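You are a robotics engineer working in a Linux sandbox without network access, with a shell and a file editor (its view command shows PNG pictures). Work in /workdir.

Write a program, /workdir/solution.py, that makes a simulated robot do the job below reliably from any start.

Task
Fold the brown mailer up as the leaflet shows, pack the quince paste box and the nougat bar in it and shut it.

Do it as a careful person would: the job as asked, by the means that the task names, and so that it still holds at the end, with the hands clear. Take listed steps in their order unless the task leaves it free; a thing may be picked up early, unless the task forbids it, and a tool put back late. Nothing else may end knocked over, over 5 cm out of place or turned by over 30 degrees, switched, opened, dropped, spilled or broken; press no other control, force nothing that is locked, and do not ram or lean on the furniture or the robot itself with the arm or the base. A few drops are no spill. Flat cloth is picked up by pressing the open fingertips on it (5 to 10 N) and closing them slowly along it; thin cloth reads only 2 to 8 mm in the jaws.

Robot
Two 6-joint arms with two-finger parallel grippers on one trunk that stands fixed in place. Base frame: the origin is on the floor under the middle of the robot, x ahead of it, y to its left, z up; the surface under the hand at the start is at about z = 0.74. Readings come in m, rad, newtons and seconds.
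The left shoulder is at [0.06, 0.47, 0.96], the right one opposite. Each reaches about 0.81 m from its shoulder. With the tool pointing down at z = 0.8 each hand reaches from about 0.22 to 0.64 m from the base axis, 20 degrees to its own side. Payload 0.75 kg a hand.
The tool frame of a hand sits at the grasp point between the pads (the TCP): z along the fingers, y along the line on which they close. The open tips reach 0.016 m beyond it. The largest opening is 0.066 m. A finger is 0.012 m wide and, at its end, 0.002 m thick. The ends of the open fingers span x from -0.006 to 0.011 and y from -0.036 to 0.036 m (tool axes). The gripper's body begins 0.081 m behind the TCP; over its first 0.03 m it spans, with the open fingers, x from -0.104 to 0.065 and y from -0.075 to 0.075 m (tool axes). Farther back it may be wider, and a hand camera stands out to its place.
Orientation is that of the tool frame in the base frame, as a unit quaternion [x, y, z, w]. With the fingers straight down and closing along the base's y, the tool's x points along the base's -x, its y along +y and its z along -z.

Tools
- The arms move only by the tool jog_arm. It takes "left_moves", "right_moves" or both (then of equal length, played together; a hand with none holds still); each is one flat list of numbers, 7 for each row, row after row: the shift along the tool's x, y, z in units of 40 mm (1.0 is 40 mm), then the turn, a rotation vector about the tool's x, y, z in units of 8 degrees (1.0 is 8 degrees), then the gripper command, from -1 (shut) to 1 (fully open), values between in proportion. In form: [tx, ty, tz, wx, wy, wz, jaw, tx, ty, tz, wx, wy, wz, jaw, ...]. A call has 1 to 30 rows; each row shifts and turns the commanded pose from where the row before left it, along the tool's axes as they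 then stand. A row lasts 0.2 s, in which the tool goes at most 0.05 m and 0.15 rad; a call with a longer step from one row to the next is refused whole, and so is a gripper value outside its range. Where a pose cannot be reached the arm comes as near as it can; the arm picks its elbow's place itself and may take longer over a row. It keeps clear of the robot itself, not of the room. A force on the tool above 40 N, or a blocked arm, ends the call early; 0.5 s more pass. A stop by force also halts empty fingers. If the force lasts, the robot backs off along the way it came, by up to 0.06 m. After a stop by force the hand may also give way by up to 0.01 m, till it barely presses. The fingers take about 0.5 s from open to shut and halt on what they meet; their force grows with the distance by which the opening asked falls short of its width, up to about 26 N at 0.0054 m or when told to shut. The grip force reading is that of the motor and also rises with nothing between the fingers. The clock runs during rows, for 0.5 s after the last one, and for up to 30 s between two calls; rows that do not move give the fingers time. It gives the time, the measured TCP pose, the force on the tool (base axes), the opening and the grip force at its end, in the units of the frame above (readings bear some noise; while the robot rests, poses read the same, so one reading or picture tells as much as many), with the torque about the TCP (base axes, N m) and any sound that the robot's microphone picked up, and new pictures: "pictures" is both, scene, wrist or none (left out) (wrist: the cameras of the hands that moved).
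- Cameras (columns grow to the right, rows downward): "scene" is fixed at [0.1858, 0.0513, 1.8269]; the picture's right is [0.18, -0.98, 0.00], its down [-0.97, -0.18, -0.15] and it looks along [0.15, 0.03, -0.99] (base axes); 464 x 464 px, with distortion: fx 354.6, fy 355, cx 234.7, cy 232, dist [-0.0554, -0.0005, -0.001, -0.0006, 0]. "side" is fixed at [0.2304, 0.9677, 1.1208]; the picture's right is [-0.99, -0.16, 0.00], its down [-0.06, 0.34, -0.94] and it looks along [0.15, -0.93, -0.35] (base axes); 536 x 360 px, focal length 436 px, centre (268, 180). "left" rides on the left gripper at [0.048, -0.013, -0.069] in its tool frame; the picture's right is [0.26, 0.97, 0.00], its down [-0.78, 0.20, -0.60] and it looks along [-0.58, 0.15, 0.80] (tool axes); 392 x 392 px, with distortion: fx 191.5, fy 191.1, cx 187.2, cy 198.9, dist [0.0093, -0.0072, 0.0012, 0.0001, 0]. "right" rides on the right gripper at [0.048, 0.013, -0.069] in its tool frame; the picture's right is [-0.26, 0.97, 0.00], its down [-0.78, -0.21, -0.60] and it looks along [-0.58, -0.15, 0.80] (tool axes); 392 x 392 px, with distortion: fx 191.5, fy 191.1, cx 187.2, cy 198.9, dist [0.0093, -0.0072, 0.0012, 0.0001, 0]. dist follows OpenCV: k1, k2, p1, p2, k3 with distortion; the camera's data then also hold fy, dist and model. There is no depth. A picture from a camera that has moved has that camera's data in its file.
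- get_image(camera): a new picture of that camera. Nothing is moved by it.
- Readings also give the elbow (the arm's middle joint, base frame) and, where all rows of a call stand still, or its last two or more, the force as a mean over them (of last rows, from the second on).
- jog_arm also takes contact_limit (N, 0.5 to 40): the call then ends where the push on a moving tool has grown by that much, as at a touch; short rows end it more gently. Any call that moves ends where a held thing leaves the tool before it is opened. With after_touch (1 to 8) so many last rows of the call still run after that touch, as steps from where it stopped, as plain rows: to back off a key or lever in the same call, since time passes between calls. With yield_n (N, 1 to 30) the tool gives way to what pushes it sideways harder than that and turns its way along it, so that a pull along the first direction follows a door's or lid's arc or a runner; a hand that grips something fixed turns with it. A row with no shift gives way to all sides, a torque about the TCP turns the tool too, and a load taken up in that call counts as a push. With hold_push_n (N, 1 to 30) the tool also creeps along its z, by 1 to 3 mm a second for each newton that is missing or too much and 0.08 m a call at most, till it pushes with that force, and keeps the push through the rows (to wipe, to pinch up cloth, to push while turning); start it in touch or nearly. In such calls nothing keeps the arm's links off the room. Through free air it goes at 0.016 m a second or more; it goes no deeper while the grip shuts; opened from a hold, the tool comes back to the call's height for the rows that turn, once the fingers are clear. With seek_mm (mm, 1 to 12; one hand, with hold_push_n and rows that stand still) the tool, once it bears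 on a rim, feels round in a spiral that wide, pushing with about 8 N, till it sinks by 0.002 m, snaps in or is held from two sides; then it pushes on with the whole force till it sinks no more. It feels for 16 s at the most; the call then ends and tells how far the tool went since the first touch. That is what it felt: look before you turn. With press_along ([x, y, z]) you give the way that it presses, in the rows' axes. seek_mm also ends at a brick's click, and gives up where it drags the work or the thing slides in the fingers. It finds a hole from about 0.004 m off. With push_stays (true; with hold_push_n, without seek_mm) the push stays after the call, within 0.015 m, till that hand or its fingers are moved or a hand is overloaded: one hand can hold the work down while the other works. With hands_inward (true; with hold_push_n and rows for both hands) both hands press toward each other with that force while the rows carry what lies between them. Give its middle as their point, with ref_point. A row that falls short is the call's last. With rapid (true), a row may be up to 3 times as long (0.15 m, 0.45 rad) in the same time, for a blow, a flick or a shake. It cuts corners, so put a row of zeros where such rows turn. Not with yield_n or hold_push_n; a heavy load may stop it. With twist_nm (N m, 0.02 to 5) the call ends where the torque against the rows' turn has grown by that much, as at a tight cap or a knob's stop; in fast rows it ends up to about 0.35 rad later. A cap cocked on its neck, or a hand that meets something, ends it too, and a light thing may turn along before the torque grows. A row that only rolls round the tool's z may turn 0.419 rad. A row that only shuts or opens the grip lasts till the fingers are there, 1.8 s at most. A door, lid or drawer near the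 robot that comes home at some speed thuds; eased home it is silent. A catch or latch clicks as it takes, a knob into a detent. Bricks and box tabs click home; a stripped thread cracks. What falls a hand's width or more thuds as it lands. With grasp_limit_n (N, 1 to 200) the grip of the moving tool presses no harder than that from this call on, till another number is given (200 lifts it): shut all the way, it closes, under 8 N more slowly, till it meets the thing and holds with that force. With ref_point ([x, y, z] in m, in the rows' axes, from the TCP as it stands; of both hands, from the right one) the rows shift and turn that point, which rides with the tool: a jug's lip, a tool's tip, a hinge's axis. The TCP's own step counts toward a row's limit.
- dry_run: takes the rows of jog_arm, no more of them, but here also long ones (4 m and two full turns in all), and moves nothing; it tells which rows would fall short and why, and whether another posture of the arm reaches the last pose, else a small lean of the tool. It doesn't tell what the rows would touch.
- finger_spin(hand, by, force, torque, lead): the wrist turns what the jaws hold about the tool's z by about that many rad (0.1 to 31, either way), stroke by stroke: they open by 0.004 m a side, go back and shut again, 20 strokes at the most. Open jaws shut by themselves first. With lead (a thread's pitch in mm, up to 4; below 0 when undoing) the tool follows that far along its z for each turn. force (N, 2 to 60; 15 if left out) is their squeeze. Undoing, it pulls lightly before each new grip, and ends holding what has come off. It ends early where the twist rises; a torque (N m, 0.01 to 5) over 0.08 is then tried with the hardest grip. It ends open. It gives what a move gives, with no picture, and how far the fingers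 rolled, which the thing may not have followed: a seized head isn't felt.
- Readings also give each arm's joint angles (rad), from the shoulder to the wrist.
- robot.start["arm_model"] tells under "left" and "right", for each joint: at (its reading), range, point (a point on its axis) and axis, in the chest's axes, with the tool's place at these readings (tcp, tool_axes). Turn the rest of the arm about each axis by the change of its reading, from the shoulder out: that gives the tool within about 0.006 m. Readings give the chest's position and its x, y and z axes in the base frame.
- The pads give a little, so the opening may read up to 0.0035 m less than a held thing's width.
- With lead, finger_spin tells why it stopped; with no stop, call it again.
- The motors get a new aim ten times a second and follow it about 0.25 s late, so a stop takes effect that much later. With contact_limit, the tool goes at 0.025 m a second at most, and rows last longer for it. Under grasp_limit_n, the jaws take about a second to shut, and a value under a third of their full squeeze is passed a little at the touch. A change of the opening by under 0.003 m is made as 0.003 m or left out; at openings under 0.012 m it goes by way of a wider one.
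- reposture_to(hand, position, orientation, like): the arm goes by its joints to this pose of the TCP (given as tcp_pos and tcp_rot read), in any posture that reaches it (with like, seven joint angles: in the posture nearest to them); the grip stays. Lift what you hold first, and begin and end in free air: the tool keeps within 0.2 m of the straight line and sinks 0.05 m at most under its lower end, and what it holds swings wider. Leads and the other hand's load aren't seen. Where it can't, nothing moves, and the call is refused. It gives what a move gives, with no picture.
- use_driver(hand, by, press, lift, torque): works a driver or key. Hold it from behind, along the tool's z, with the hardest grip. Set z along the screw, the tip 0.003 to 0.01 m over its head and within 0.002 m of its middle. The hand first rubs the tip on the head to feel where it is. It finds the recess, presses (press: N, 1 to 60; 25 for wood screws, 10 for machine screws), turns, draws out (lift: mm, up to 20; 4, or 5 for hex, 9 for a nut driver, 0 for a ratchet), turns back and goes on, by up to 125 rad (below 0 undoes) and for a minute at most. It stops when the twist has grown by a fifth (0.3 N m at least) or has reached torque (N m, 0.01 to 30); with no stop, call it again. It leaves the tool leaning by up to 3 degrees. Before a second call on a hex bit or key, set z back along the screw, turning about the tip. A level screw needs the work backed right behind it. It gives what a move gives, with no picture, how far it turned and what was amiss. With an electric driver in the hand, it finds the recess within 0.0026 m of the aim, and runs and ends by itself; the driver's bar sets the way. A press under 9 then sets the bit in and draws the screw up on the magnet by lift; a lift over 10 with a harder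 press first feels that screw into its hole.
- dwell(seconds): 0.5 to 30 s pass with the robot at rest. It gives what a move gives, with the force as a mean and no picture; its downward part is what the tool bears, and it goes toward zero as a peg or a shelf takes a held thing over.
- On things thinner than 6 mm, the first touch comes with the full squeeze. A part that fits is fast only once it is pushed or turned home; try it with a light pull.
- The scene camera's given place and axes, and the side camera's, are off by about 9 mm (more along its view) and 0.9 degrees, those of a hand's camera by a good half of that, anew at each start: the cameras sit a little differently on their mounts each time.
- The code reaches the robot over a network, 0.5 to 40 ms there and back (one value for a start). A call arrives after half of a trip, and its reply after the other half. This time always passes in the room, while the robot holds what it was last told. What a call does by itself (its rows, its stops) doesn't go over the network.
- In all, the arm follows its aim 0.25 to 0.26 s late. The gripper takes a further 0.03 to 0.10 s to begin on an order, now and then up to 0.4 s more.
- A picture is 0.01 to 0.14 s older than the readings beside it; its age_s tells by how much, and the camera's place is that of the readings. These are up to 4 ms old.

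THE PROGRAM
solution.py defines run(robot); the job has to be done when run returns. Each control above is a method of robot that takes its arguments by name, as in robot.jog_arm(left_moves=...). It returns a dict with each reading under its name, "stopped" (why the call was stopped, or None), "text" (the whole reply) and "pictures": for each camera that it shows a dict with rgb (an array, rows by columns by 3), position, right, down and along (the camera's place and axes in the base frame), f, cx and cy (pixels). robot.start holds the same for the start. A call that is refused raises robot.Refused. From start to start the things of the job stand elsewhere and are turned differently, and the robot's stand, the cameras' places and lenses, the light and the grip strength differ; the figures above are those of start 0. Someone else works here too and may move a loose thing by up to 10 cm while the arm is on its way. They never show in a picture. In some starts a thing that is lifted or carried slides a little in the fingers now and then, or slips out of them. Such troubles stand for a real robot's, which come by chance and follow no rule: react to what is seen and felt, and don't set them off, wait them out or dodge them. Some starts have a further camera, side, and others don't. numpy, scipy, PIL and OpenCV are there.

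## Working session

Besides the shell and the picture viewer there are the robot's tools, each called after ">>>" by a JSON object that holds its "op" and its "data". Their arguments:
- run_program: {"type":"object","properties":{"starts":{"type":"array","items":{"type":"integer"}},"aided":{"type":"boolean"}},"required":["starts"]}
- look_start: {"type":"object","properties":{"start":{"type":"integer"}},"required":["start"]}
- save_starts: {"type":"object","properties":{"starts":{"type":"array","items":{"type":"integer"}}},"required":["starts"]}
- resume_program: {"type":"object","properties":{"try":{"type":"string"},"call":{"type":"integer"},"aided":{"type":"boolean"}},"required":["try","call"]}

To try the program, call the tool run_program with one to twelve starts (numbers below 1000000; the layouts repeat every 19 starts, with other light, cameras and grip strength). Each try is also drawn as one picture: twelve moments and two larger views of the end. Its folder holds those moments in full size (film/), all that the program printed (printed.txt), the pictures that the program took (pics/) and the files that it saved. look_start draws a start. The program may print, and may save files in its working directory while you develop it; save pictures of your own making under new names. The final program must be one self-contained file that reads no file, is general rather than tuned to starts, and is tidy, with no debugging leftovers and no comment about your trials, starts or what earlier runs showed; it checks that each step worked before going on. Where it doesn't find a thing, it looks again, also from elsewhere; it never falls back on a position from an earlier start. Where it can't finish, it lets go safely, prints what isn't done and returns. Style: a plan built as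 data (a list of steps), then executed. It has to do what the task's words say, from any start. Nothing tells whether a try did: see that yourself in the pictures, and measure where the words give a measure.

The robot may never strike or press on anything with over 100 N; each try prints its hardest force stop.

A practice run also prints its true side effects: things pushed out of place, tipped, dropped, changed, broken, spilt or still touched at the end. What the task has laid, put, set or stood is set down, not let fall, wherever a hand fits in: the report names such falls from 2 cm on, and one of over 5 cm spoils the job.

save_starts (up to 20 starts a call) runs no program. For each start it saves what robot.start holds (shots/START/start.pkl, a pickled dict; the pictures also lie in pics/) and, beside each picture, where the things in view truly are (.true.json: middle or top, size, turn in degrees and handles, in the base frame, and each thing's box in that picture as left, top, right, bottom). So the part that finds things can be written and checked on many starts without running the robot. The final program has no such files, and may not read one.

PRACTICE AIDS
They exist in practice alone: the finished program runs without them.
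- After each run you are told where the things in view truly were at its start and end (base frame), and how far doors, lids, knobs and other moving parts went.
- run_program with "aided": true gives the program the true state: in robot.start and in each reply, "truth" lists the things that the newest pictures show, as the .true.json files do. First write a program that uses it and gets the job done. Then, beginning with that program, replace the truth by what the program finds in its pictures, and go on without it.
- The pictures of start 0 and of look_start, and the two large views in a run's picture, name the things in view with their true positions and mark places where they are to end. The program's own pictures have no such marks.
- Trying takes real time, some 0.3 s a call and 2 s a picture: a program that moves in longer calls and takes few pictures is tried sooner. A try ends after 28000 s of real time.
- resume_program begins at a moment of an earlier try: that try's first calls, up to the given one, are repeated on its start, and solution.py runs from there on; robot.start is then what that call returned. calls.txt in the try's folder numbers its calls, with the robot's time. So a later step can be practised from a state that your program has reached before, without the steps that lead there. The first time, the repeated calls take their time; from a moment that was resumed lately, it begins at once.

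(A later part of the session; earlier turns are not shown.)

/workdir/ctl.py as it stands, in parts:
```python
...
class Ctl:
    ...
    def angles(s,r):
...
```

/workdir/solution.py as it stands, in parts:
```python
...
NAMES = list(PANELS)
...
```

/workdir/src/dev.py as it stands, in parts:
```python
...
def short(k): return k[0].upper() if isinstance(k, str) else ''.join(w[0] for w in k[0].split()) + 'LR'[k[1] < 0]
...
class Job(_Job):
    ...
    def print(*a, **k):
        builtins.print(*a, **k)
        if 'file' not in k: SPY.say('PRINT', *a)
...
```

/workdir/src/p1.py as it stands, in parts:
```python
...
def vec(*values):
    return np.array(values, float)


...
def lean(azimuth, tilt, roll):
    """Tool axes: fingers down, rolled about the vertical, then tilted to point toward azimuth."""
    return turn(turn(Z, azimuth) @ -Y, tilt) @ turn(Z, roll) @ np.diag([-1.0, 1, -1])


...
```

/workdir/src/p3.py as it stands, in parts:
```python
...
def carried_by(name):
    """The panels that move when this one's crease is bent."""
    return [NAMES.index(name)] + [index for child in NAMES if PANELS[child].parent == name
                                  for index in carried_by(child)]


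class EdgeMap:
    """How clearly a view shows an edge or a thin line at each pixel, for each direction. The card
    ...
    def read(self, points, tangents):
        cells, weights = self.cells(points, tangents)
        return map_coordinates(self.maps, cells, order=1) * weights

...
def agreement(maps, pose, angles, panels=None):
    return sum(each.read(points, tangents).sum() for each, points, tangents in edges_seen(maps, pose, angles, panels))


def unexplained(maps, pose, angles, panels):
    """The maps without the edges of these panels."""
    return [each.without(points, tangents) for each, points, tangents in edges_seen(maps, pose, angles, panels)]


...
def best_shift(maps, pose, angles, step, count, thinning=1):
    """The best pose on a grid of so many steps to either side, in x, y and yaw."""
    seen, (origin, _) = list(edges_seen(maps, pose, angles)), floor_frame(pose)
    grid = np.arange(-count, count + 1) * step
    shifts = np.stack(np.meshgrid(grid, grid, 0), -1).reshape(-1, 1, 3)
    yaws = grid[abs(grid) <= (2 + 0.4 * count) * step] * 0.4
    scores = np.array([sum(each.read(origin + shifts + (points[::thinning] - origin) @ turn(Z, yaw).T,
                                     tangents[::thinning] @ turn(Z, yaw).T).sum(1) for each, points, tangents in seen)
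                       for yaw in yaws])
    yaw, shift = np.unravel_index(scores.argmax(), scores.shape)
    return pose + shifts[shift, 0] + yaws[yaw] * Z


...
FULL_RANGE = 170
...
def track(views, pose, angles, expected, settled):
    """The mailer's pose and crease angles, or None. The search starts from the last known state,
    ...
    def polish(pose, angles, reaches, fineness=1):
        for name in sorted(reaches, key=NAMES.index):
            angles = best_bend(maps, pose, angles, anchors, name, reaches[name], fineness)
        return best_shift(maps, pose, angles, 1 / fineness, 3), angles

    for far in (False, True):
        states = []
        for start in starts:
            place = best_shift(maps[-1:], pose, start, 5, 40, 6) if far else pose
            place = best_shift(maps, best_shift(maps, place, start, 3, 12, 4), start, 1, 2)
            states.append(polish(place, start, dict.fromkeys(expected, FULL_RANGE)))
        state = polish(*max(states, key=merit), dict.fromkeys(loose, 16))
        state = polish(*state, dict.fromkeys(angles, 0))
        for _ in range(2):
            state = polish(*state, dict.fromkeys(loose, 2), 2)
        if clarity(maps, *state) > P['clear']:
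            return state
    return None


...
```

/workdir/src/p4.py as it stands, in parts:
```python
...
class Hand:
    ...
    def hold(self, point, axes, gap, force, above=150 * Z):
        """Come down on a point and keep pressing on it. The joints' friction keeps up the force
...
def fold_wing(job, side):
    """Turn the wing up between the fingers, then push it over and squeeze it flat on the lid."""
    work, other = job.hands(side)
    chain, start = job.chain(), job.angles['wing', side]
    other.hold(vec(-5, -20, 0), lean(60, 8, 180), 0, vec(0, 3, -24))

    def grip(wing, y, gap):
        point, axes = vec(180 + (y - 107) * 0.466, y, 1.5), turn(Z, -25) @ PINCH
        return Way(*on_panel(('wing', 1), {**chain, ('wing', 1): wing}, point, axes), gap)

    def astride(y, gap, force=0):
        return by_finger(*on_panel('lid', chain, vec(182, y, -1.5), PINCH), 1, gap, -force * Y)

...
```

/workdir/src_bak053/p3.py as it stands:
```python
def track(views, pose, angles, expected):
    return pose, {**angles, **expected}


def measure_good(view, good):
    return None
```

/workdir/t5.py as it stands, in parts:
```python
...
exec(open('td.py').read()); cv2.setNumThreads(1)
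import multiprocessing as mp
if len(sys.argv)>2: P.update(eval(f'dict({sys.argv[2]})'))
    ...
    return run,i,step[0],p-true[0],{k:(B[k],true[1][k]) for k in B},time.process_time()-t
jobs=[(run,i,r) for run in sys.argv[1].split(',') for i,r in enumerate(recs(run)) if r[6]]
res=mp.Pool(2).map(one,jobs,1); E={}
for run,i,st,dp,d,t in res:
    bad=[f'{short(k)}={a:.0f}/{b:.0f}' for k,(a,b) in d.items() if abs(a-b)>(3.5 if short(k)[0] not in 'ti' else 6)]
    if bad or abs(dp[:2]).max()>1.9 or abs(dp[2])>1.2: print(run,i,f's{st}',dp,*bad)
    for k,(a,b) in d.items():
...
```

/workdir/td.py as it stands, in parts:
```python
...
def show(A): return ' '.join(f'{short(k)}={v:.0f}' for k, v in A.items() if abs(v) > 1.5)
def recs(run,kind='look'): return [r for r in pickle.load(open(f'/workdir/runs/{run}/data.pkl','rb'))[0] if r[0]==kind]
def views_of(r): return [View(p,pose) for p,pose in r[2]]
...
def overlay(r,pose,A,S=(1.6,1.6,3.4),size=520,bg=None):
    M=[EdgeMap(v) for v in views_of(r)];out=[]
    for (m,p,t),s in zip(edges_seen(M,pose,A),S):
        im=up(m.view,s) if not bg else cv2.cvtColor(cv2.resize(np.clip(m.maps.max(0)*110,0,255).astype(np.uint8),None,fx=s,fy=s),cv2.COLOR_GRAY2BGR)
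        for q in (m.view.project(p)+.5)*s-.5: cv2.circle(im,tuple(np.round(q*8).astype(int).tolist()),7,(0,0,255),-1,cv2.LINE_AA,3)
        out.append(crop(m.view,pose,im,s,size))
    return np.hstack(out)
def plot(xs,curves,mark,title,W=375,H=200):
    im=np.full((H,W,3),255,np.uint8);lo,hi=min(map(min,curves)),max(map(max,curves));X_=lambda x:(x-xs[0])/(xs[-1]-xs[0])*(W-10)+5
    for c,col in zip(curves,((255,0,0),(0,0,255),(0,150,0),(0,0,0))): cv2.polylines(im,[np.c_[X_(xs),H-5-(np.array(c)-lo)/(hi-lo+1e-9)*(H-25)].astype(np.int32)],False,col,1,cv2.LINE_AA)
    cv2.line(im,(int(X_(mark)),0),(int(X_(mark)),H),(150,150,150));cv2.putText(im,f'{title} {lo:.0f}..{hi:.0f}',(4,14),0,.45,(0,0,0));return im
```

View /workdir/v.png

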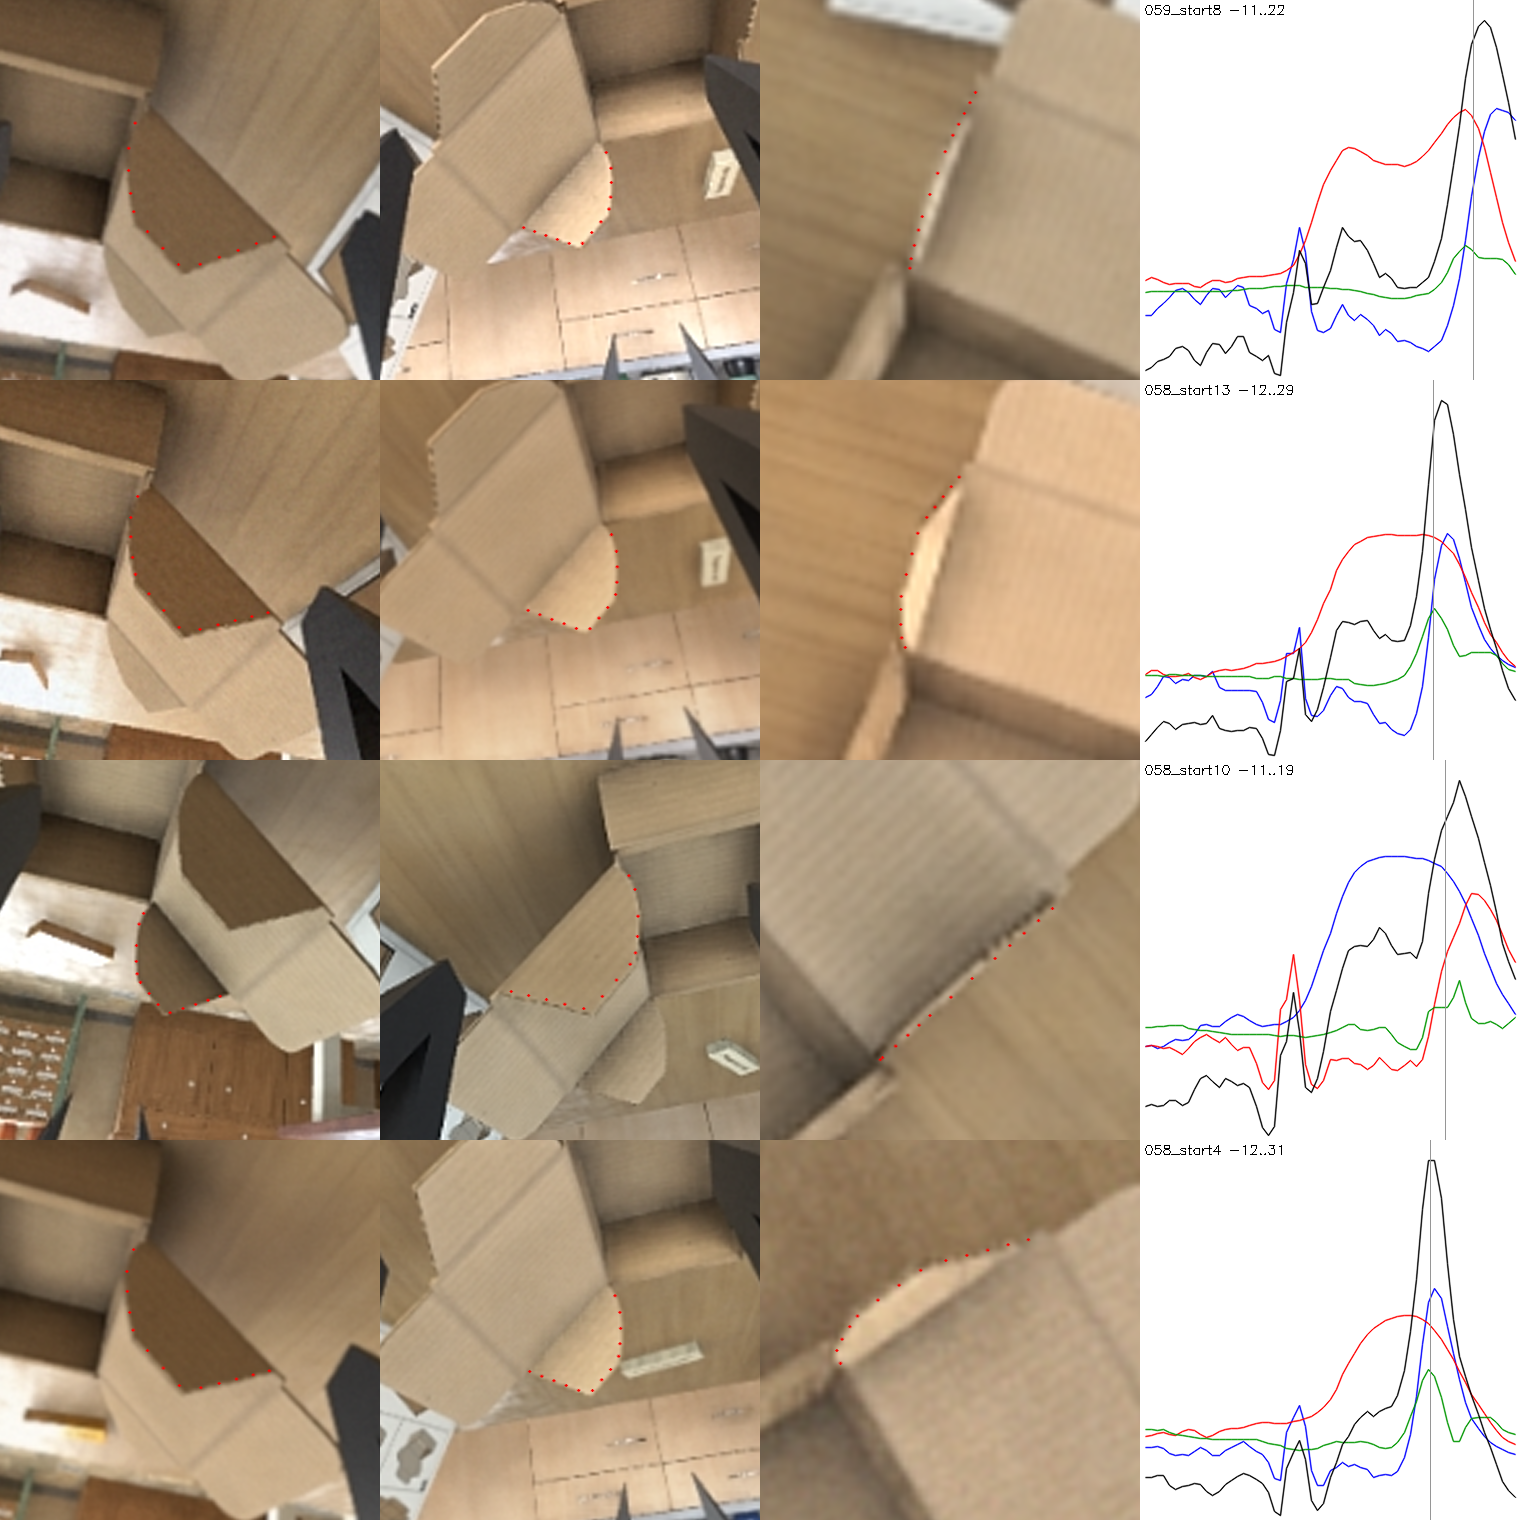

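```bash
cat /tmp/bash_jobs.1000/6a7c6387cfe7/stdout | tail -n +5; cat /tmp/bash_jobs.1000/6a7c6387cfe7/stderr
```

```text
056_start11 4 s3 [-0.5  2.   0.2]
056_start11 9 s4 [-1.5  1.  -0.4] feL=-32/-28
056_start11 10 s5 [-1.   1.5  0.2] feL=-32/-28
056_start11 11 s5 [-1.   2.  -0.2] B=90/97
056_start11 13 s6 [ 1.   1.5 -0.8] F=80/84 beL=98/88 feR=-32/-28
056_start11 14 s7 [-0.5  2.  -0.2] feL=90/85 beL=93/88
056_start11 15 s8 [-1.  2.  0.] feL=91/85 beL=93/88
056_start11 16 s8 [-0.5  1.5 -0.4] feL=90/85 beL=92/88
056_start11 18 s9 [-1.   1.  -0.4] beR=91/87
056_start11 25 s14 [-2.   1.   0.2] wR=94/88
056_start11 26 s15 [-2.   1.  -0.4] wR=91/87
056_start11 27 s15 [-2.   0.5 -0.4]
056_start5 9 s4 [ 0.5 -1.5  0.2] feL=-25/-21
056_start5 11 s5 [-0.5 -0.5 -0.6] B=90/95
056_start5 12 s6 [ 0.  -1.  -0.8] feL=92/86 beL=91/87
056_start5 13 s7 [ 0.5 -0.5 -0.8] feL=92/86 beL=94/87 beR=92/87
056_start5 14 s8 [ 0.   1.  -0.8] feL=94/85 beL=91/87
056_start5 15 s8 [ 0.5  0.5 -0. ] feL=92/85 beL=92/87
056_start5 16 s8 [ 1.5 -0.5 -0.4] feR=89/85 beR=92/87
056_start5 17 s9 [ 0.  -1.5  0. ] feR=90/85 beR=94/87
056_start5 18 s9 [ 0. -2.  0.]
056_start5 25 s14 [ 1.   0.5 -0.6] wL=96/92
057_start6 3 s3 [-0.3 -1.9 -0.3]
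057_start6 5 s3 [ 0.3 -0.9 -0.5] wR=13/9
057_start6 7 s4 [-0.3 -0.1 -0.1] F=22/18
057_start6 8 s4 [-0.2 -0.6 -0.5] feL=-25/-21
057_start6 9 s5 [ 0.3 -1.6  0.3] B=90/94 wR=13/9
057_start6 10 s6 [ 0.2 -1.2  0.2] feL=-25/-21
057_start6 11 s6 [ 0.7 -1.7  0.2] feL=92/87 beL=91/87
057_start6 12 s7 [ 0.2 -1.2  0.2] feL=92/87 beL=92/87 feR=88/84 wR=13/9
057_start6 13 s8 [ 0.2 -1.7  0.4] feL=92/87 beL=91/87 feR=89/84 wR=13/9
057_start6 14 s8 [ 0.2 -1.2  0.2] feL=92/87 beL=91/87 feR=88/84
057_start6 15 s8 [-0.3 -2.2  0.2] feL=92/86 feR=88/84 wR=13/9
057_start6 17 s9 [-0.3 -1.2  0.2] feR=88/84 wR=13/9
057_start6 18 s9 [ 0.8 -1.2  0.2] wR=13/9
057_start6 20 s11 [-0.2 -1.2  0.4] L=-46/-50 wR=93/88
057_start6 21 s12 [-0.9 -2.2  0. ] L=-44/-48 T=-4/0 wR=91/87
057_start6 22 s12 [ 0.1 -1.7 -0.2] L=-44/-48 T=-4/0 wR=91/87
057_start6 23 s13 [ 0.6 -1.2  0. ] wR=91/87
057_start6 25 s15 [-1.5 -2.5  0.4]
057_start6 26 s15 [-1.  -2.5  0.2]
058_start10 7 s4 [-2.1 -0.3  0. ]
058_start10 8 s4 [-1.6 -0.3  0.4] T=-4/0
058_start10 9 s4 [-0.6 -0.3  0. ] T=-4/0 feL=-34/-30
058_start10 10 s5 [-1.1 -0.3  0.4] B=91/95 feL=-35/-30
058_start10 11 s6 [-1.1  0.2 -0.3] feL=-34/-30
058_start10 12 s6 [-0.6 -0.8  0.1] feL=92/86 feR=-34/-30
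058_start10 13 s7 [-1.6 -0.8  0.1] feL=91/86 feR=89/85 beR=90/85
058_start10 14 s8 [-1.6 -0.8  0.1] feL=90/86 beL=91/86 feR=89/85 beR=90/85
058_start10 15 s8 [-0.6 -1.3 -0.1] feL=90/86 beL=90/86 feR=89/85 beR=90/85
058_start10 16 s8 [-1.1 -0.3  0.1] beR=90/85
058_start10 17 s9 [-2.1 -0.3 -0.1] beR=90/85
058_start10 20 s11 [-1.6 -1.3 -0.3] wR=92/87
058_start10 21 s11 [ 1.9 -0.8 -1.7] B=95/91 wL=84/89 wR=92/80
058_start10 22 s11 [-1.1 -1.3  0.4] L=-44/-48 wR=88/80
058_start10 23 s11 [-2.1 -0.8 -0.5] wR=86/80
058_start10 24 s11 [-1.1 -0.7  0.5] wR=98/80
058_start10 25 s12 [-1.6 -0.9  0.1] wR=86/80
058_start10 26 s12 [-2.1 -1.4  0.5] wR=87/80
058_start10 27 s12 [-1.1 -1.9 -0.3] wR=85/80
058_start10 28 s13 [-2.1 -1.4 -0.1] wR=85/80
058_start10 29 s14 [-1.6 -0.9  0.5] wR=92/86 tR=88/95
058_start10 30 s15 [-0.9 -1.   0.5] wR=93/87 tR=88/95
058_start10 31 s15 [-2.2 -1.1 -0.1] wR=92/86 tR=88/95
058_start10 32 s15 [-1.1 -0.7 -0.1] wR=94/87 tR=88/95
058_start10 33 s15 [-0.7 -0.4  0.3] wR=94/87 tR=88/95
058_start13 5 s3 [-2.4 -0.   0.5]
058_start13 9 s4 [-1.4 -0.3  0.2] T=-4/0
058_start13 10 s4 [-1.4 -0.3 -0.6] T=-6/0 feL=-28/-24
058_start13 11 s5 [-1.4 -0.2  0.4] T=-6/0 feL=-28/-24
058_start13 12 s5 [-1.4 -0.7 -0.2] T=-4/0 feL=-28/-24
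058_start13 13 s6 [-1.4 -0.2 -0.4] T=-8/0 feL=92/87
058_start13 14 s7 [-1.9 -0.8 -0.6] T=-6/0 feL=92/87 feR=89/85 beR=90/86
058_start13 15 s8 [-1.4 -0.7 -0.4] T=-4/0 feL=92/87 beL=90/86 feR=90/85 beR=92/86
058_start13 16 s8 [-1.9 -1.3 -0.6] feL=92/87 feR=90/85 beR=92/86
058_start13 17 s8 [-1.9 -0.7 -0.4] feR=89/85 beR=90/86
058_start13 18 s9 [-1.9 -0.2 -0.2] feR=90/85 beR=90/86
058_start13 20 s10 [-2.4 -0.7  0.6]
058_start13 21 s10 [-3.4 -0.3  1.8] wL=44/78 wR=18/10
058_start13 22 s10 [-1.9 -0.8  0.4] wL=41/78
058_start13 23 s10 [-1.9 -0.3 -0.2] T=-4/0
058_start13 24 s10 [-3.4  1.2  1. ] wL=43/84
058_start13 25 s10 [-2.4  0.2  0.1] wL=41/82
058_start13 26 s10 [-1.3 -0.8 -0.3] wL=38/82
058_start13 27 s10 [-2.3 -1.3  0.5] wL=58/81
058_start13 28 s10 [-2.3 -0.8  0.5]
058_start4 8 s4 [ 0.4  0.2 -0.3] T=5/0
058_start4 9 s4 [-0.1  0.2 -0.3] T=8/0 feL=-30/-26
058_start4 10 s5 [-0.6  1.2  0.3] B=90/95 T=4/0
058_start4 11 s6 [ 0.5  0.1 -0.2] T=4/0 feL=-30/-26
058_start4 12 s6 [-0.   0.1 -0.4] T=6/0 feL=90/86
058_start4 13 s7 [-1.   0.1 -0.4] feL=92/86 feR=92/87 beR=91/86
058_start4 14 s8 [-0.5  0.1 -0.4] feL=90/86 feR=92/86 beR=91/86
058_start4 15 s8 [-0.5  0.1  0.4] T=6/0 feL=90/86 feR=91/86 beR=92/86
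058_start4 16 s8 [0.9 0.6 0.2] T=4/0 feR=91/86 beR=92/86
058_start4 17 s9 [ 0.4  1.6 -0.6] T=4/0 feR=90/86 beR=91/86
058_start4 18 s9 [0.9 1.1 0.4] T=6/0
058_start4 20 s10 [4.5 0.7 0.4] B=96/91 T=-4/0 wL=106/76
058_start4 21 s11 [0.5 2.1 0.5] wL=87/76
058_start4 23 s11 [ 1.6  1.6 -0.3] wR=93/89
058_start4 24 s12 [ 0.9  1.  -0.6] wR=92/88
058_start4 27 s14 [0.1 2.  0.2] wL=82/78 tL=86/95 wR=92/88
058_start4 28 s15 [-0.8  1.4  0.4] wL=82/76 tL=86/95 wR=91/87
058_start4 29 s15 [-0.4  1.4 -0.2] wL=82/75 tL=86/95
058_start4 30 s15 [0.3 1.3 0.8] wL=81/74 tL=86/95 iL=91/85 wR=91/87
058_start4 31 s15 [0.5 1.3 0.4] wL=80/73 tL=86/95 iL=91/85
058_start8 9 s4 [-2. -1.  0.]
058_start8 11 s4 [-1.  -0.5 -0.2] feL=-29/-25
058_start8 12 s5 [-0.5  0.1 -0.2] feL=-29/-25
058_start8 14 s6 [-0.5 -0.4 -0.2] feL=91/86 beL=90/86
058_start8 15 s7 [-1.  -0.9 -0.2] T=-6/0 feL=90/86 feR=89/85 beR=92/86
058_start8 16 s8 [-1.   1.1 -0.2] T=-4/0 feL=91/86 beL=90/86 feR=89/85 beR=90/86
058_start8 17 s8 [-1.   1.6 -0.4] feL=92/86 beL=91/86 feR=89/85
058_start8 18 s8 [-0.5  1.6 -0.6] T=-4/0 beR=91/86
058_start8 19 s9 [-2.   1.6  0.4]
058_start8 20 s9 [-1.   0.6 -0.4] tR=71/32 iR=30/72
058_start8 21 s9 [-2.   0.6 -0.4] tR=57/33 iR=46/72
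058_start8 22 s9 [-1.5  0.6  0.6] tR=58/34 iR=46/72
058_start8 23 s9 [-1.   0.6 -0.4] feR=81/86 tR=57/34 iR=50/76
059_start8 0 s9 [-0.5  1.1  0. ] beR=90/86
205 pose mean [-0.7 -0.2 -0. ] sd [1.  1.  0.4] t 6.3 16.1
w 1.5±2.4  B 0.0±0.9  F 0.2±0.9  fe 0.5±2.8  L 1.1±0.9  be 0.5±0.7  i 0.4±1.0  o 1.2±1.1  t -1.9±2.6  T -0.3±0.7

real	10m55.619s
user	21m12.850s
sys	0m18.768s
```

```bash
cd /workdir && export OMP_NUM_THREADS=1 && cat > t13.py <<'E'
exec(open('td.py').read())
rows=[]
for a in sys.argv[1:]:
    run,i=a.split(':'); r=recs(run)[int(i)]; print(a,show(r[4]),r[5]); rows.append(overlay(r,*r[6],size=460,S=(1.5,1.5,3.4)))
cv2.imwrite('v.png',np.vstack(rows))
E
python t13.py 058_start13:21 058_start13:22 058_start4:20
```

```text
058_start13:21 F=90 B=88 L=-46 T=-4 feL=90 beL=90 wL=84 oL=90 tL=88 iL=90 feR=90 beR=90 wR=8 oR=92 tR=90 iR=89 {('wing', 1): 92}
058_start13:22 F=91 B=88 L=-38 T=-2 feL=90 beL=90 wL=43 oL=90 tL=88 iL=90 feR=90 beR=90 wR=20 oR=92 tR=90 iR=89 {}
058_start4:20 F=90 B=90 L=-50 T=4 feL=90 beL=90 wL=85 oL=92 tL=86 iL=91 feR=87 beR=90 oR=91 tR=90 iR=91 {('wing', 1): 92}
```

View /workdir/v.png

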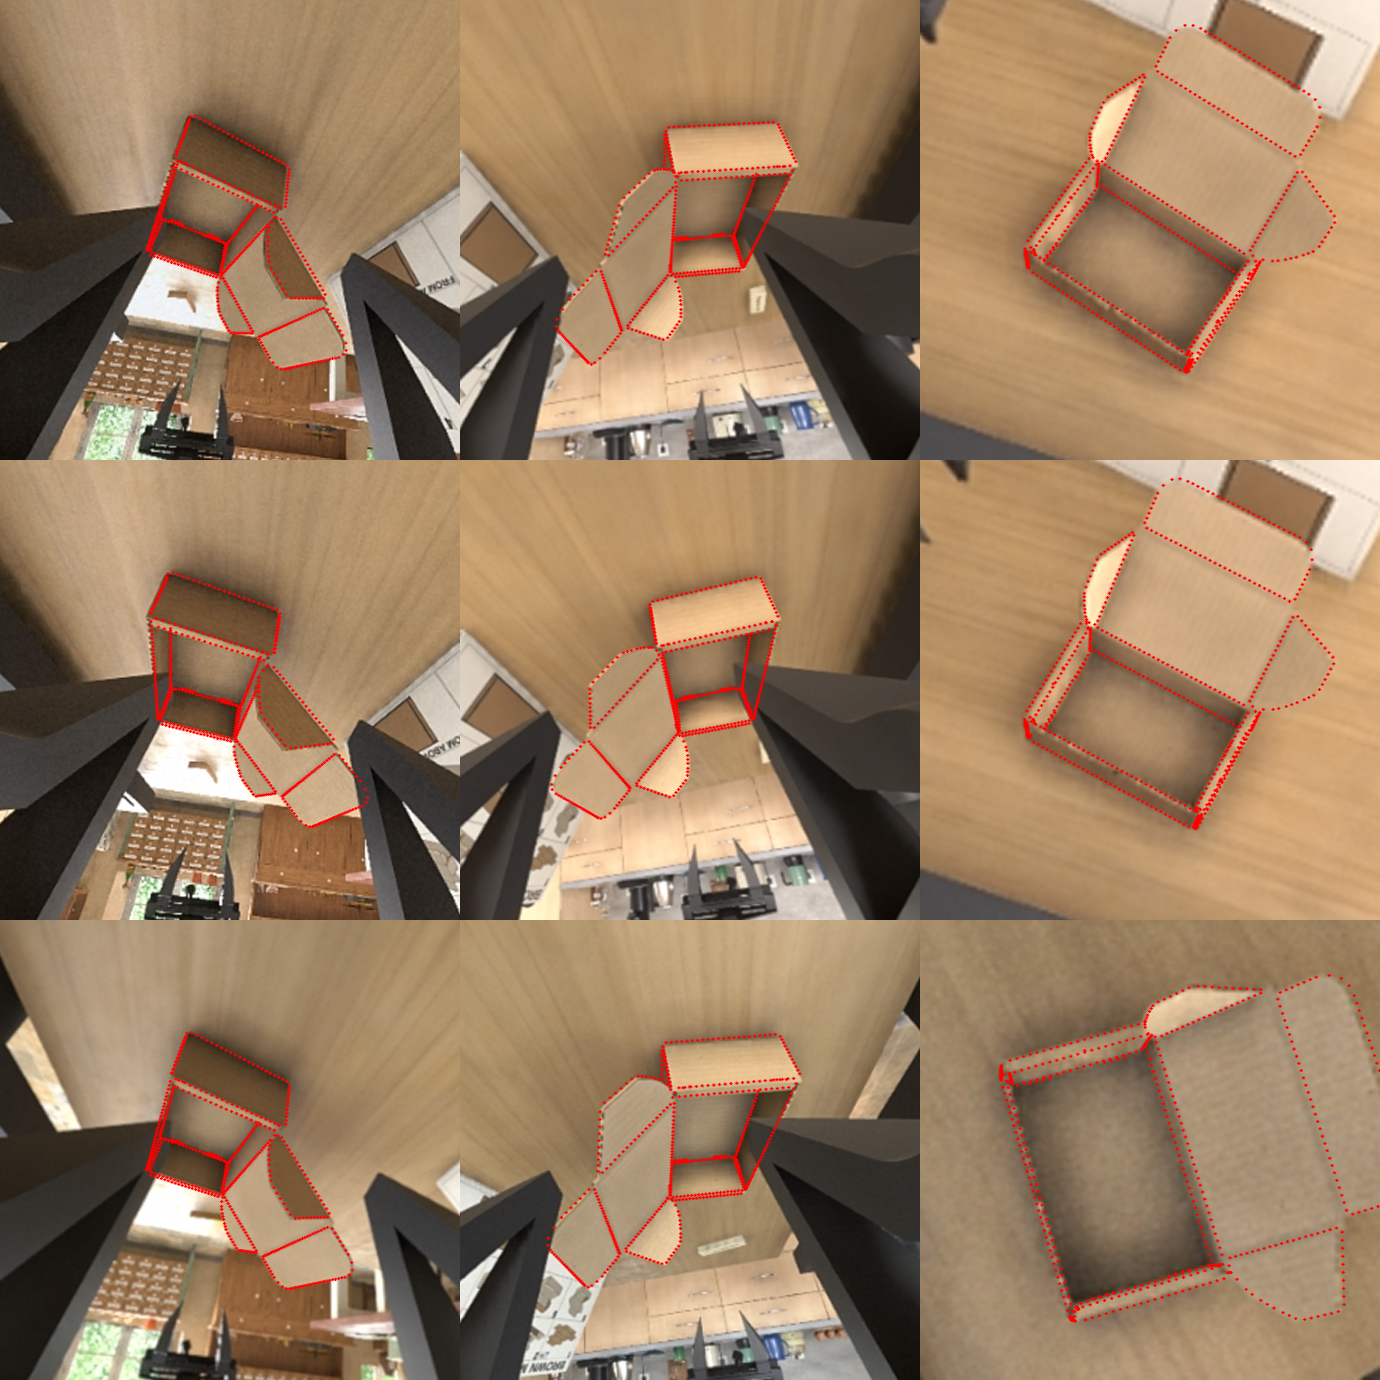

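```bash
cd /workdir && export OMP_NUM_THREADS=1 && python - <<'E'
s=open('src/p3.py').read()
s=s.replace("""        state = polish(*max(states, key=merit), dict.fromkeys(loose, 16))
""","""        state = polish(*max(states, key=merit), dict.fromkeys(loose, 16))
        state = polish(*state, dict.fromkeys(expected, FULL_RANGE))
""")
open('src/p3.py','w').write(s)
s=open('t5.py').read()
s=s.replace("if r[6]]","if r[6] and r[1][0] in eval(os.environ.get('ST','range(99)'))]").replace("import multiprocessing","import os,multiprocessing")
s=s.replace("(3.5 if short(k)[0] not in 'ti' else 6)","(3.5 if short(k)[0] not in 'tiwfbT' else 7)").replace("max()>1.9","max()>2.4")
open('t5.py','w').write(s)
E
ST="(10,11)" python t5.py 058_start10,058_start13,058_start4,059_start8 2>&1 | cut -c1-150
```

```text
058_start10 21 s11 [ 2.9 -1.3 -2.3] B=96/91 wR=44/80
058_start10 22 s11 [-1.1 -1.3  0.4] L=-44/-48 wR=88/80
058_start10 24 s11 [-0.6 -0.7  0.5] wR=64/80
058_start13 21 s10 [-2.4 -0.3  0.6] wL=43/78 wR=18/10
058_start13 22 s10 [-1.9 -0.8  0.4] wL=41/78
058_start13 24 s10 [-2.9  1.2 -0.2] wL=45/84
058_start13 25 s10 [-2.4  0.2  0.1] wL=41/82
058_start13 26 s10 [-1.3 -0.8 -0.3] wL=38/82
058_start13 27 s10 [-2.3 -1.3  0.5] wL=58/81
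058_start4 20 s10 [4.5 0.7 0.8] B=96/91 wL=45/76
058_start4 21 s11 [0.5 2.1 0.5] wL=87/76
22 pose mean [-0.9 -0.1  0. ] sd [1.8 1.1 0.6] t 4.2 5.4
F 0.4±0.7  B -0.7±1.0  L 1.8±1.2  fe 0.5±0.4  be 0.5±0.0  w 0.1±3.8  o 1.2±1.1  t -2.3±1.6  i 0.7±1.2
```

```bash
cd /workdir && export OMP_NUM_THREADS=1 && cat > t12.py <<'E'
exec(open('td.py').read())
run,i=sys.argv[1].split(':');r=recs(run)[int(i)]
_,step,raw,pose,A,exp,true,est=r
print(pose,show(A),exp);print('true',true[0],show(true[1]))
_bb=best_bend
def best_bend(maps,pose,angles,anchors,name,reach,fineness=1):
    o=_bb(maps,pose,angles,anchors,name,reach,fineness)
    if reach>20 or abs(o[name]-angles[name])>2: print(name,reach,pose,f'{angles[name]:.0f} -> {o[name]:.0f}')
    return o
p,B=track(views_of(r),pose,A,exp,[]);print(p,show(B))
M=[EdgeMap(v) for v in views_of(r)];name=list(exp)[0];pan=carried_by(name);out=[]
for pp,AA in ((p,B),true,(p,{**B,name:true[1][name]})):
    U=unexplained(M,pp,AA,[i for i in range(len(NAMES)) if i not in pan])
    xs=np.arange(-10,112,2.); cur=[[agreement([m],pp,{**AA,name:x},pan) for x in xs] for m in U];out.append(plot(xs,cur+[np.sum(cur,0)],true[1][name],run,460,300))
cv2.imwrite('v.png',np.vstack([np.hstack(out),overlay(r,p,B,size=460,S=(1.8,1.8,3.4))]))
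E
python t12.py 058_start4:20; python t12.py 058_start13:21
```

```text
[373.5  19.    0.7] F=90 B=90 L=-50 T=4 feL=90 beL=90 wL=85 oL=92 tL=86 iL=91 feR=87 beR=90 oR=91 tR=90 iR=91 {('wing', 1): 92}
true [383.    8.3 -12.5] F=90 B=91 L=-43 feL=90 beL=90 wL=76 oL=90 tL=90 iL=89 feR=90 beR=90 oR=90 tR=90 iR=89
('wing', 1) 170 [390.5   9.   -7.3] 85 -> 97
('wing', 1) 170 [390.5   9.   -7.3] 92 -> 96
back 16 [389.5   9.   -8.5] 90 -> 98
tuck 16 [389.5   9.   -8.5] 2 -> -8
('wing', 1) 16 [389.5   9.   -8.5] 96 -> 110
('wing', 1) 170 [389.5   9.   -9.7] 110 -> 42
[389.    9.  -11.7] F=85 B=97 L=-46 T=-4 feL=90 beL=90 wL=45 oL=92 tL=86 iL=90 feR=88 beR=89 oR=90 tR=91 iR=90
[373.  -15.5  -1.2] F=90 B=88 L=-46 T=-4 feL=90 beL=90 wL=84 oL=90 tL=88 iL=90 feR=90 beR=90 wR=8 oR=92 tR=90 iR=89 {('wing', 1): 92}
true [385.4 -21.7 -15.8] F=90 B=91 L=-42 feL=90 beL=90 wL=78 oL=90 tL=91 iL=88 feR=90 beR=90 wR=10 oR=90 tR=91 iR=88
('wing', 1) 170 [373.  -16.5  -9.2] 84 -> 44
('wing', 1) 170 [373.  -16.5  -9.2] 92 -> 44
front 16 [375.  -18.5 -10.4] 90 -> 94
('wing', -1) 16 [375.  -18.5 -10.4] 8 -> 22
('wing', 1) 170 [377.  -19.5 -11.6] 44 -> 44
lid 0 [380.  -20.5 -12.8] -45 -> -41
[383.  -20.5 -15.2] F=91 B=90 L=-40 T=-2 feL=90 beL=90 wL=46 oL=92 tL=88 iL=88 feR=90 beR=90 wR=18 oR=90 tR=92 iR=86
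```

View /workdir/v.png

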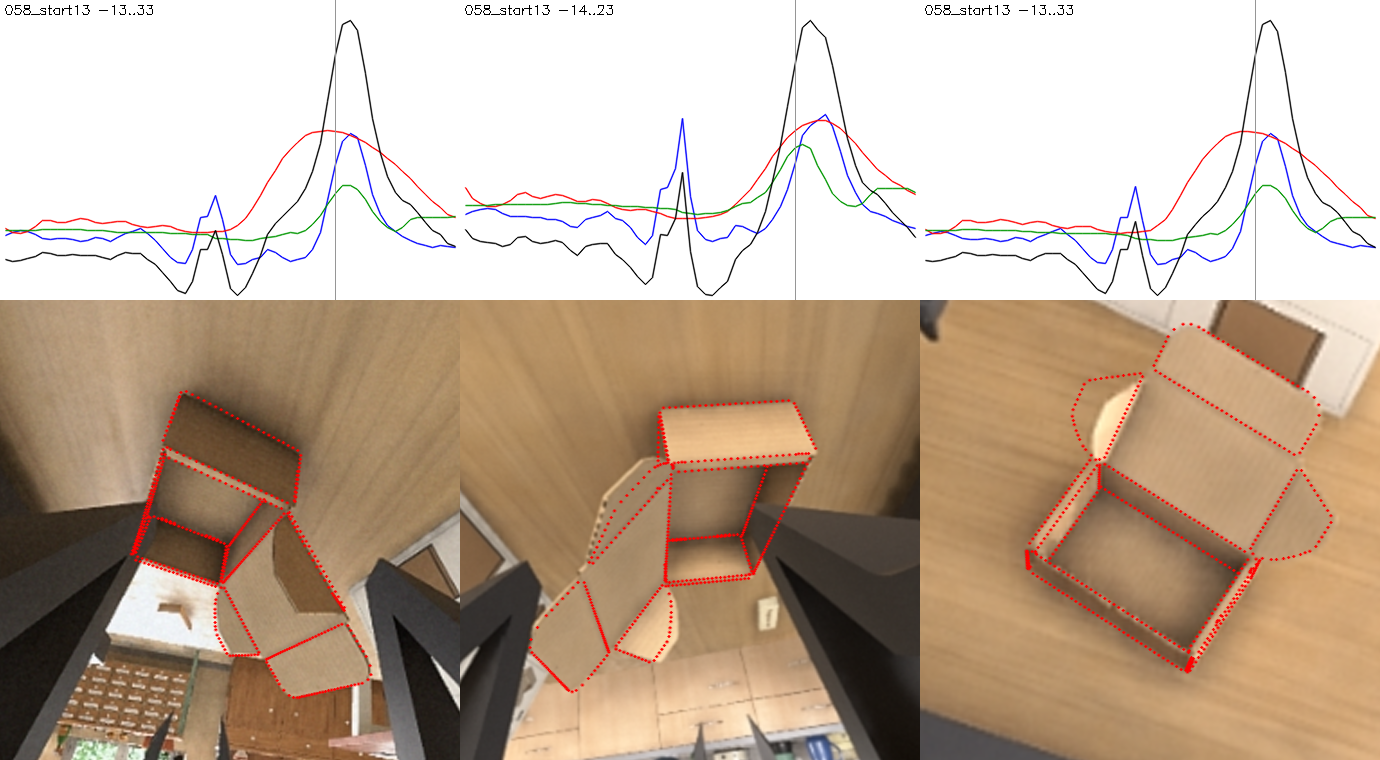

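```bash
cd /workdir && export OMP_NUM_THREADS=1 && python - <<'E'
s=open('src/p3.py').read()
s=s.replace("yaws = grid[abs(grid) <= (2 + 0.4 * count) * step] * 0.4","yaws = grid[abs(grid) <= 60] / 2")
s=s.replace("""        state = polish(*max(states, key=merit), dict.fromkeys(loose, 16))
        state = polish(*state, dict.fromkeys(expected, FULL_RANGE))
        state = polish(*state, dict.fromkeys(angles, 0))
        for _ in range(2):
            state = polish(*state, dict.fromkeys(loose, 2), 2)
""","""        state = max(states, key=merit)
        for names, reach, fineness in ((loose, 16, 1), (expected, FULL_RANGE, 1), (angles, 0, 1), (loose, 6, 1),
                                       (loose, 2, 2)):
            state = polish(*state, dict.fromkeys(names, reach), fineness)
""")
open('src/p3.py','w').write(s)
s=open('src/p4.py').read()
s=s.replace("other.hold(vec(-5, -20, 0), lean(60, 8, 180), 0, vec(0, 3, -24))","other.hold(vec(-5, -25, 0), lean(60, 8, 180), 56, vec(0, 3, -24))")
open('src/p4.py','w').write(s)
E
ST="(10,11)" python t5.py 058_start10,058_start13,058_start4,059_start8 2>&1 | cut -c1-150; cat fake.py | head -60
```

```text
058_start10 22 s11 [-1.1 -1.3  0.5] L=-44/-48 wR=88/80
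058_start13 21 s10 [-2.4 -0.3  0.3]
058_start13 22 s10 [-2.4 -0.8  0.3] wL=42/78
058_start13 25 s10 [-2.4  0.2  0.1] wL=41/82
058_start13 26 s10 [-1.3 -0.3 -0.3] wL=39/82
058_start13 27 s10 [-2.3 -1.3  0.4] wL=56/81
058_start4 21 s11 [1.  2.1 0.4] wL=87/76
22 pose mean [-1.2 -0.1  0.1] sd [1.1 1.1 0.4] t 5.7 7.8
F 0.3±0.7  B -0.6±0.9  L 1.5±1.0  fe 0.5±0.4  be 0.5±0.0  w 0.7±3.4  o 1.2±1.1  t -2.3±1.6  i 0.7±1.2
"""kinematic stand-in: checks reach and clearance of the travels"""
import sys,pickle,geo
exec(''.join(open(f'/workdir/src/p{i}.py').read() for i in range(1,6)).replace('print(','say('))
GN={k:(k if isinstance(k,str) else {'front ear':'fear','back ear':'bear'}.get(k[0],k[0])+'LR'[k[1]<0]) for k in PANELS}
def say(*a): print('   !!',*a)
class R:
    Refused=KeyError;start=pickle.load(open('/workdir/shots/7/start.pkl','rb'))
class FA(Arms):
    def __init__(s,r): Arms.__init__(s,r);s.t=0;s.seg=[];s.trav=0;s.calls=0
    def call(s,*a,**k): s.t+=k.get('seconds',1)
    def travel(s,w): s.trav=1;Arms.travel(s,w);s.trav=0
    def view(s,a): return None
    def move(s,ways,step=30,sweep=7.5,**k):
        P={}
        for a,w in ways.items():
            qs=[];cf=a.command_for;a.command_for=lambda q,f,t:(qs.append(q),cf(q,f,t))[1]
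            try: n=len(a.rows(a.stages(w,step,sweep)))
            finally: del a.command_for
            P[a]=qs;a.joints=a.aim;a.width=(max(a.gap,2) if a.gap>0 or a.width<30 or not hasattr(J,"last") or a.width!=J.last.size[1] else a.width)
            if k.get('grasp_limit_n')==20: a.width=J.last.size[1]
        n=max(map(len,P.values()));s.t+=.2*n+.5;s.calls+=1;s.heard='click'
        for i in range(n): s.seg.append((s.trav,J.pose.copy(),{a:(P[a][min(i,len(P[a])-1)] if a in P else a.aim,a.gap,a in P) for a in s.arm.values()}))
def audit(name,A0,A1,lim=10):
    w={};reach=0;mar=9;seg=J.arms.seg;J.arms.seg=[]
    for i,(trav,pose,Q) in enumerate(seg):
        H={};o,M=floor_frame(pose)
        for a,(q,gap,mv) in Q.items():
            p,Rr=a.fingertips(q);H[a.name[0]]=(geo.solid((p,Rr,gap/33-1),a.side),mv)
            reach=max(reach,np.linalg.norm(a.chain(q)[0][4]-a.shoulder));mar=min(mar,(q-a.LIMITS[0]).min(),(a.LIMITS[1]-q).min(),q[4])
        if i%2: continue
        W={'deck':geo.cub(-200,180,-700,700,773,834),'leaf':np.array([(594+d+t,y,740+d) for d in(0,230) for y in(-300,300) for t in(0,99)],float)}
        if trav:
            A={GN[k]:v for k,v in (A0 if i<len(seg)*.45 else A1).items()};W.update({k:geo.slab(k,A)@M.T+o for k in geo.P});W['goods']=geo.cub(200,520,-700,700,700,759)
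        for h,(S,mv) in H.items():
            if mv:
                for k,v in S.items():
                    for n,b in W.items():
                        d=geo.dist(v,b)
                        if d<w.get(h+k+'/'+n,(lim,))[0]: w[h+k+'/'+n]=(round(d),round(i/len(seg),2))
        d=min((geo.dist(a,b),k+'|'+n) for k,a in H['l'][0].items() for n,b in H['r'][0].items())
        if d[0]<w.get('hands',(15,))[0]: w['hands']=(round(d[0]),d[1],round(i/len(seg),2))
    if w or reach>585 or mar<.15 or V: print(f'{name:32s} t={J.arms.t:.0f} reach {reach:.0f} margin {np.degrees(mar):.0f}',*[f'{k}{v}'.replace(' ','') for k,v in sorted(w.items(),key=lambda x:x[1][0])[:5]])
V=len(sys.argv)>5
J=Job(R());J.arms=FA(R());x0,y0=float(sys.argv[1]),float(sys.argv[2])
G={QUINCE:Place(vec(x0+40,y0-370,749.5),100,QUINCE.size),NOUGAT:Place(vec(x0+40,y0+400,749),-40,NOUGAT.size)}
def meas(arm,g,spot):
    J.last=G[g]
    if abs(arm.goal[0][1]-J.pose[1])<80 and arm.goal[0][2]>900: return Place(vec(J.pose[0]+g.slot,J.pose[1],752),90,g.size)
    if np.linalg.norm(arm.goal[0][:2]-G[g].middle[:2])>90 and getattr(J,'took',0)==g: G[g]=G[g]._replace(middle=vec(*arm.goal[0][:2],749))
    if arm.goal[0][2]<800: J.took=g
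    return G[g]
J.measure=meas
YAW=float(sys.argv[3]);DP=vec(*eval(sys.argv[4]))
def look(e):
    if J.pending[0].startswith('slide'): J.pose=vec(*(J.pose[:2]+DP),YAW)
    J.park();J.angles={**J.angles,**e}
J.look=look
J.pose=TABLE_MIDDLE;J.park();J.pose=vec(330,np.clip(y0/2,-50,50),0)
for x,y,z,*att in SURVEY:
    ways={}
```

```bash
cd /workdir && grep -n -B6 -A6 "STOP" runs/058_start8/out.txt | head -30 | cut -c1-220; for r in 057_start4 057_start6 058_start10 058_start13 058_start4 058_start8; do echo $r $(grep -o "F[3-9][0-9]" runs/$r/out.txt | sort | uniq -c | tr -s ' ' | tr '\n' ' '); done
```

```text
68-STEP 3 lift the back wall call 92 t=198
69-NEED slide the mailer into place call 92
70-  93 206s jog R[46,-1,151] e[1.3,-1.2,1.4] F7 w66 | 
71-  94 207s jog R[45,-4,13] e[-0.4,-3.9,1.3] F3 w66 | 
72-  95 209s jog R[44,-5,3] e[-0.7,-4.9,1.2] F31 w66 | 
73-  96 210s jog R[44,-4,3] e[-0.9,-4.4,1.3] F21 w65 | 
74:  97 211s jog R[53,2,3] e[-20.9,-12.6,1.4] F11 w66 STOP stopped in row 4 (right hand): the force on the tool passed its limit at 40 N (the reading dP[10, 7, -1] | 
75-PRINT slide the mailer into place: stopped in row 4 (right hand): the force on the tool passed its limit at 40 N (the readings are from after the stop); the commanded pose is now the measured one
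76-  98 212s jog L[53,210,216] e[0.6,-1.1,-0.6] F4 w66 dP[10, 7, -1] | 
77-  99 213s jog L[54,210,216] e[0.7,-1.2,-0.5] F4 w66 dP[10, 7, -1] | 
78-  100 216s jog R[51,-1,121] e[-2.1,-2.3,-2.3] F4 w66 dP[9, 6, -1] | 
79-  101 216s jog R[50,0,183] e[-2.3,-1.8,-7.1] F3 w66 dP[9, 6, -1] | 
80-  102 221s jog L[49,215,213] e[-1.1,-0.0,-2.1] F5 w66 R[46,-216,213] e[-4.4,-0.9,-2.3] F5 w66 dP[9, 6, -1] | 
--
431-  468 1133s jog R[-1,-79,75] e[-1.5,0.8,-0.4] F7 w61 dP[2, -1, 0] | beR=90 oR=90 feR=90
432-  469 1136s jog R[-2,-86,69] e[-1.9,-0.1,-0.7] F2 w44 dP[2, -2, 0] | 
433-  470 1138s jog R[-2,-91,67] e[-1.9,-0.2,-1.5] F3 w26 dP[2, -2, 0] | 
434-  471 1140s jog R[0,-90,62] e[-0.1,0.6,-0.9] F5 w19 dP[2, -2, 0] | 
435-  472 1142s jog R[0,-89,64] e[0.3,0.4,-0.6] F2 w14 dP[2, -2, 0] | tR=43 iR=79
436-  473 1143s jog R[-3,-90,55] e[-2.7,-1.1,-6.6] F8 w15 dP[2, -2, 0] | oR=88 tR=50 iR=106
437:  474 1145s jog R[-6,-88,48] e[-5.9,-0.0,-9.7] F1 w14 STOP stopped in row 4 (right hand): the held thing left the tool; the commanded pose is now the dP[2, -2, -1] | iR=115
438-  475 1146s jog L[-1,36,4] e[-1.2,-0.9,2.3] F28 w14 R[-6,-89,49] e[-5.6,-0.4,-9.0] F4 w14 dP[2, -3, -1] | 
439-  476 1148s jog R[-6,-89,46] e[-5.5,0.0,-4.1] F7 w16 dP[2, -3, -1] | 
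440-  477 1159s dwe dP[2, -4, -1] | 
441-  478 1161s jog R[1,-86,34] e[0.7,-1.1,-3.2] F13 w21 dP[2, -4, -1] | oR=90 tR=46 iR=113
442-  479 1162s jog R[3,-85,29] e[2.6,-0.2,2.5] F16 w23 dP[2, -4, -1] | tR=48
443-  480 1164s jog R[0,-84,24] e[0.5,-1.9,-4.4] F9 w24 dP[2, -4, -1] | 
--
478-  516 1238s jog R[-1,-79,74] e[-0.7,0.1,-1.2] F6 w61 dP[2, -2, 0] | beR=90 oR=90 feR=90
479-  517 1239s jog R[-1,-86,70] e[-1.0,0.2,-0.4] F3 w44 dP[2, -2, 0] | 
057_start4
057_start6 5 F30 5 F31 1 F32 3 F33 1 F34 1 F35 1 F37
058_start10 1 F30 3 F31 1 F32 3 F33 1 F34 2 F35 2 F36 1 F37
058_start13 3 F30 4 F31 2 F32 2 F33 1 F34 2 F35 2 F36
058_start4 5 F30 3 F31 2 F32 4 F33 3 F35 1 F37
058_start8 4 F30 4 F31 3 F32 3 F33 4 F34 2 F35 1 F36 2 F37 1 F38
```

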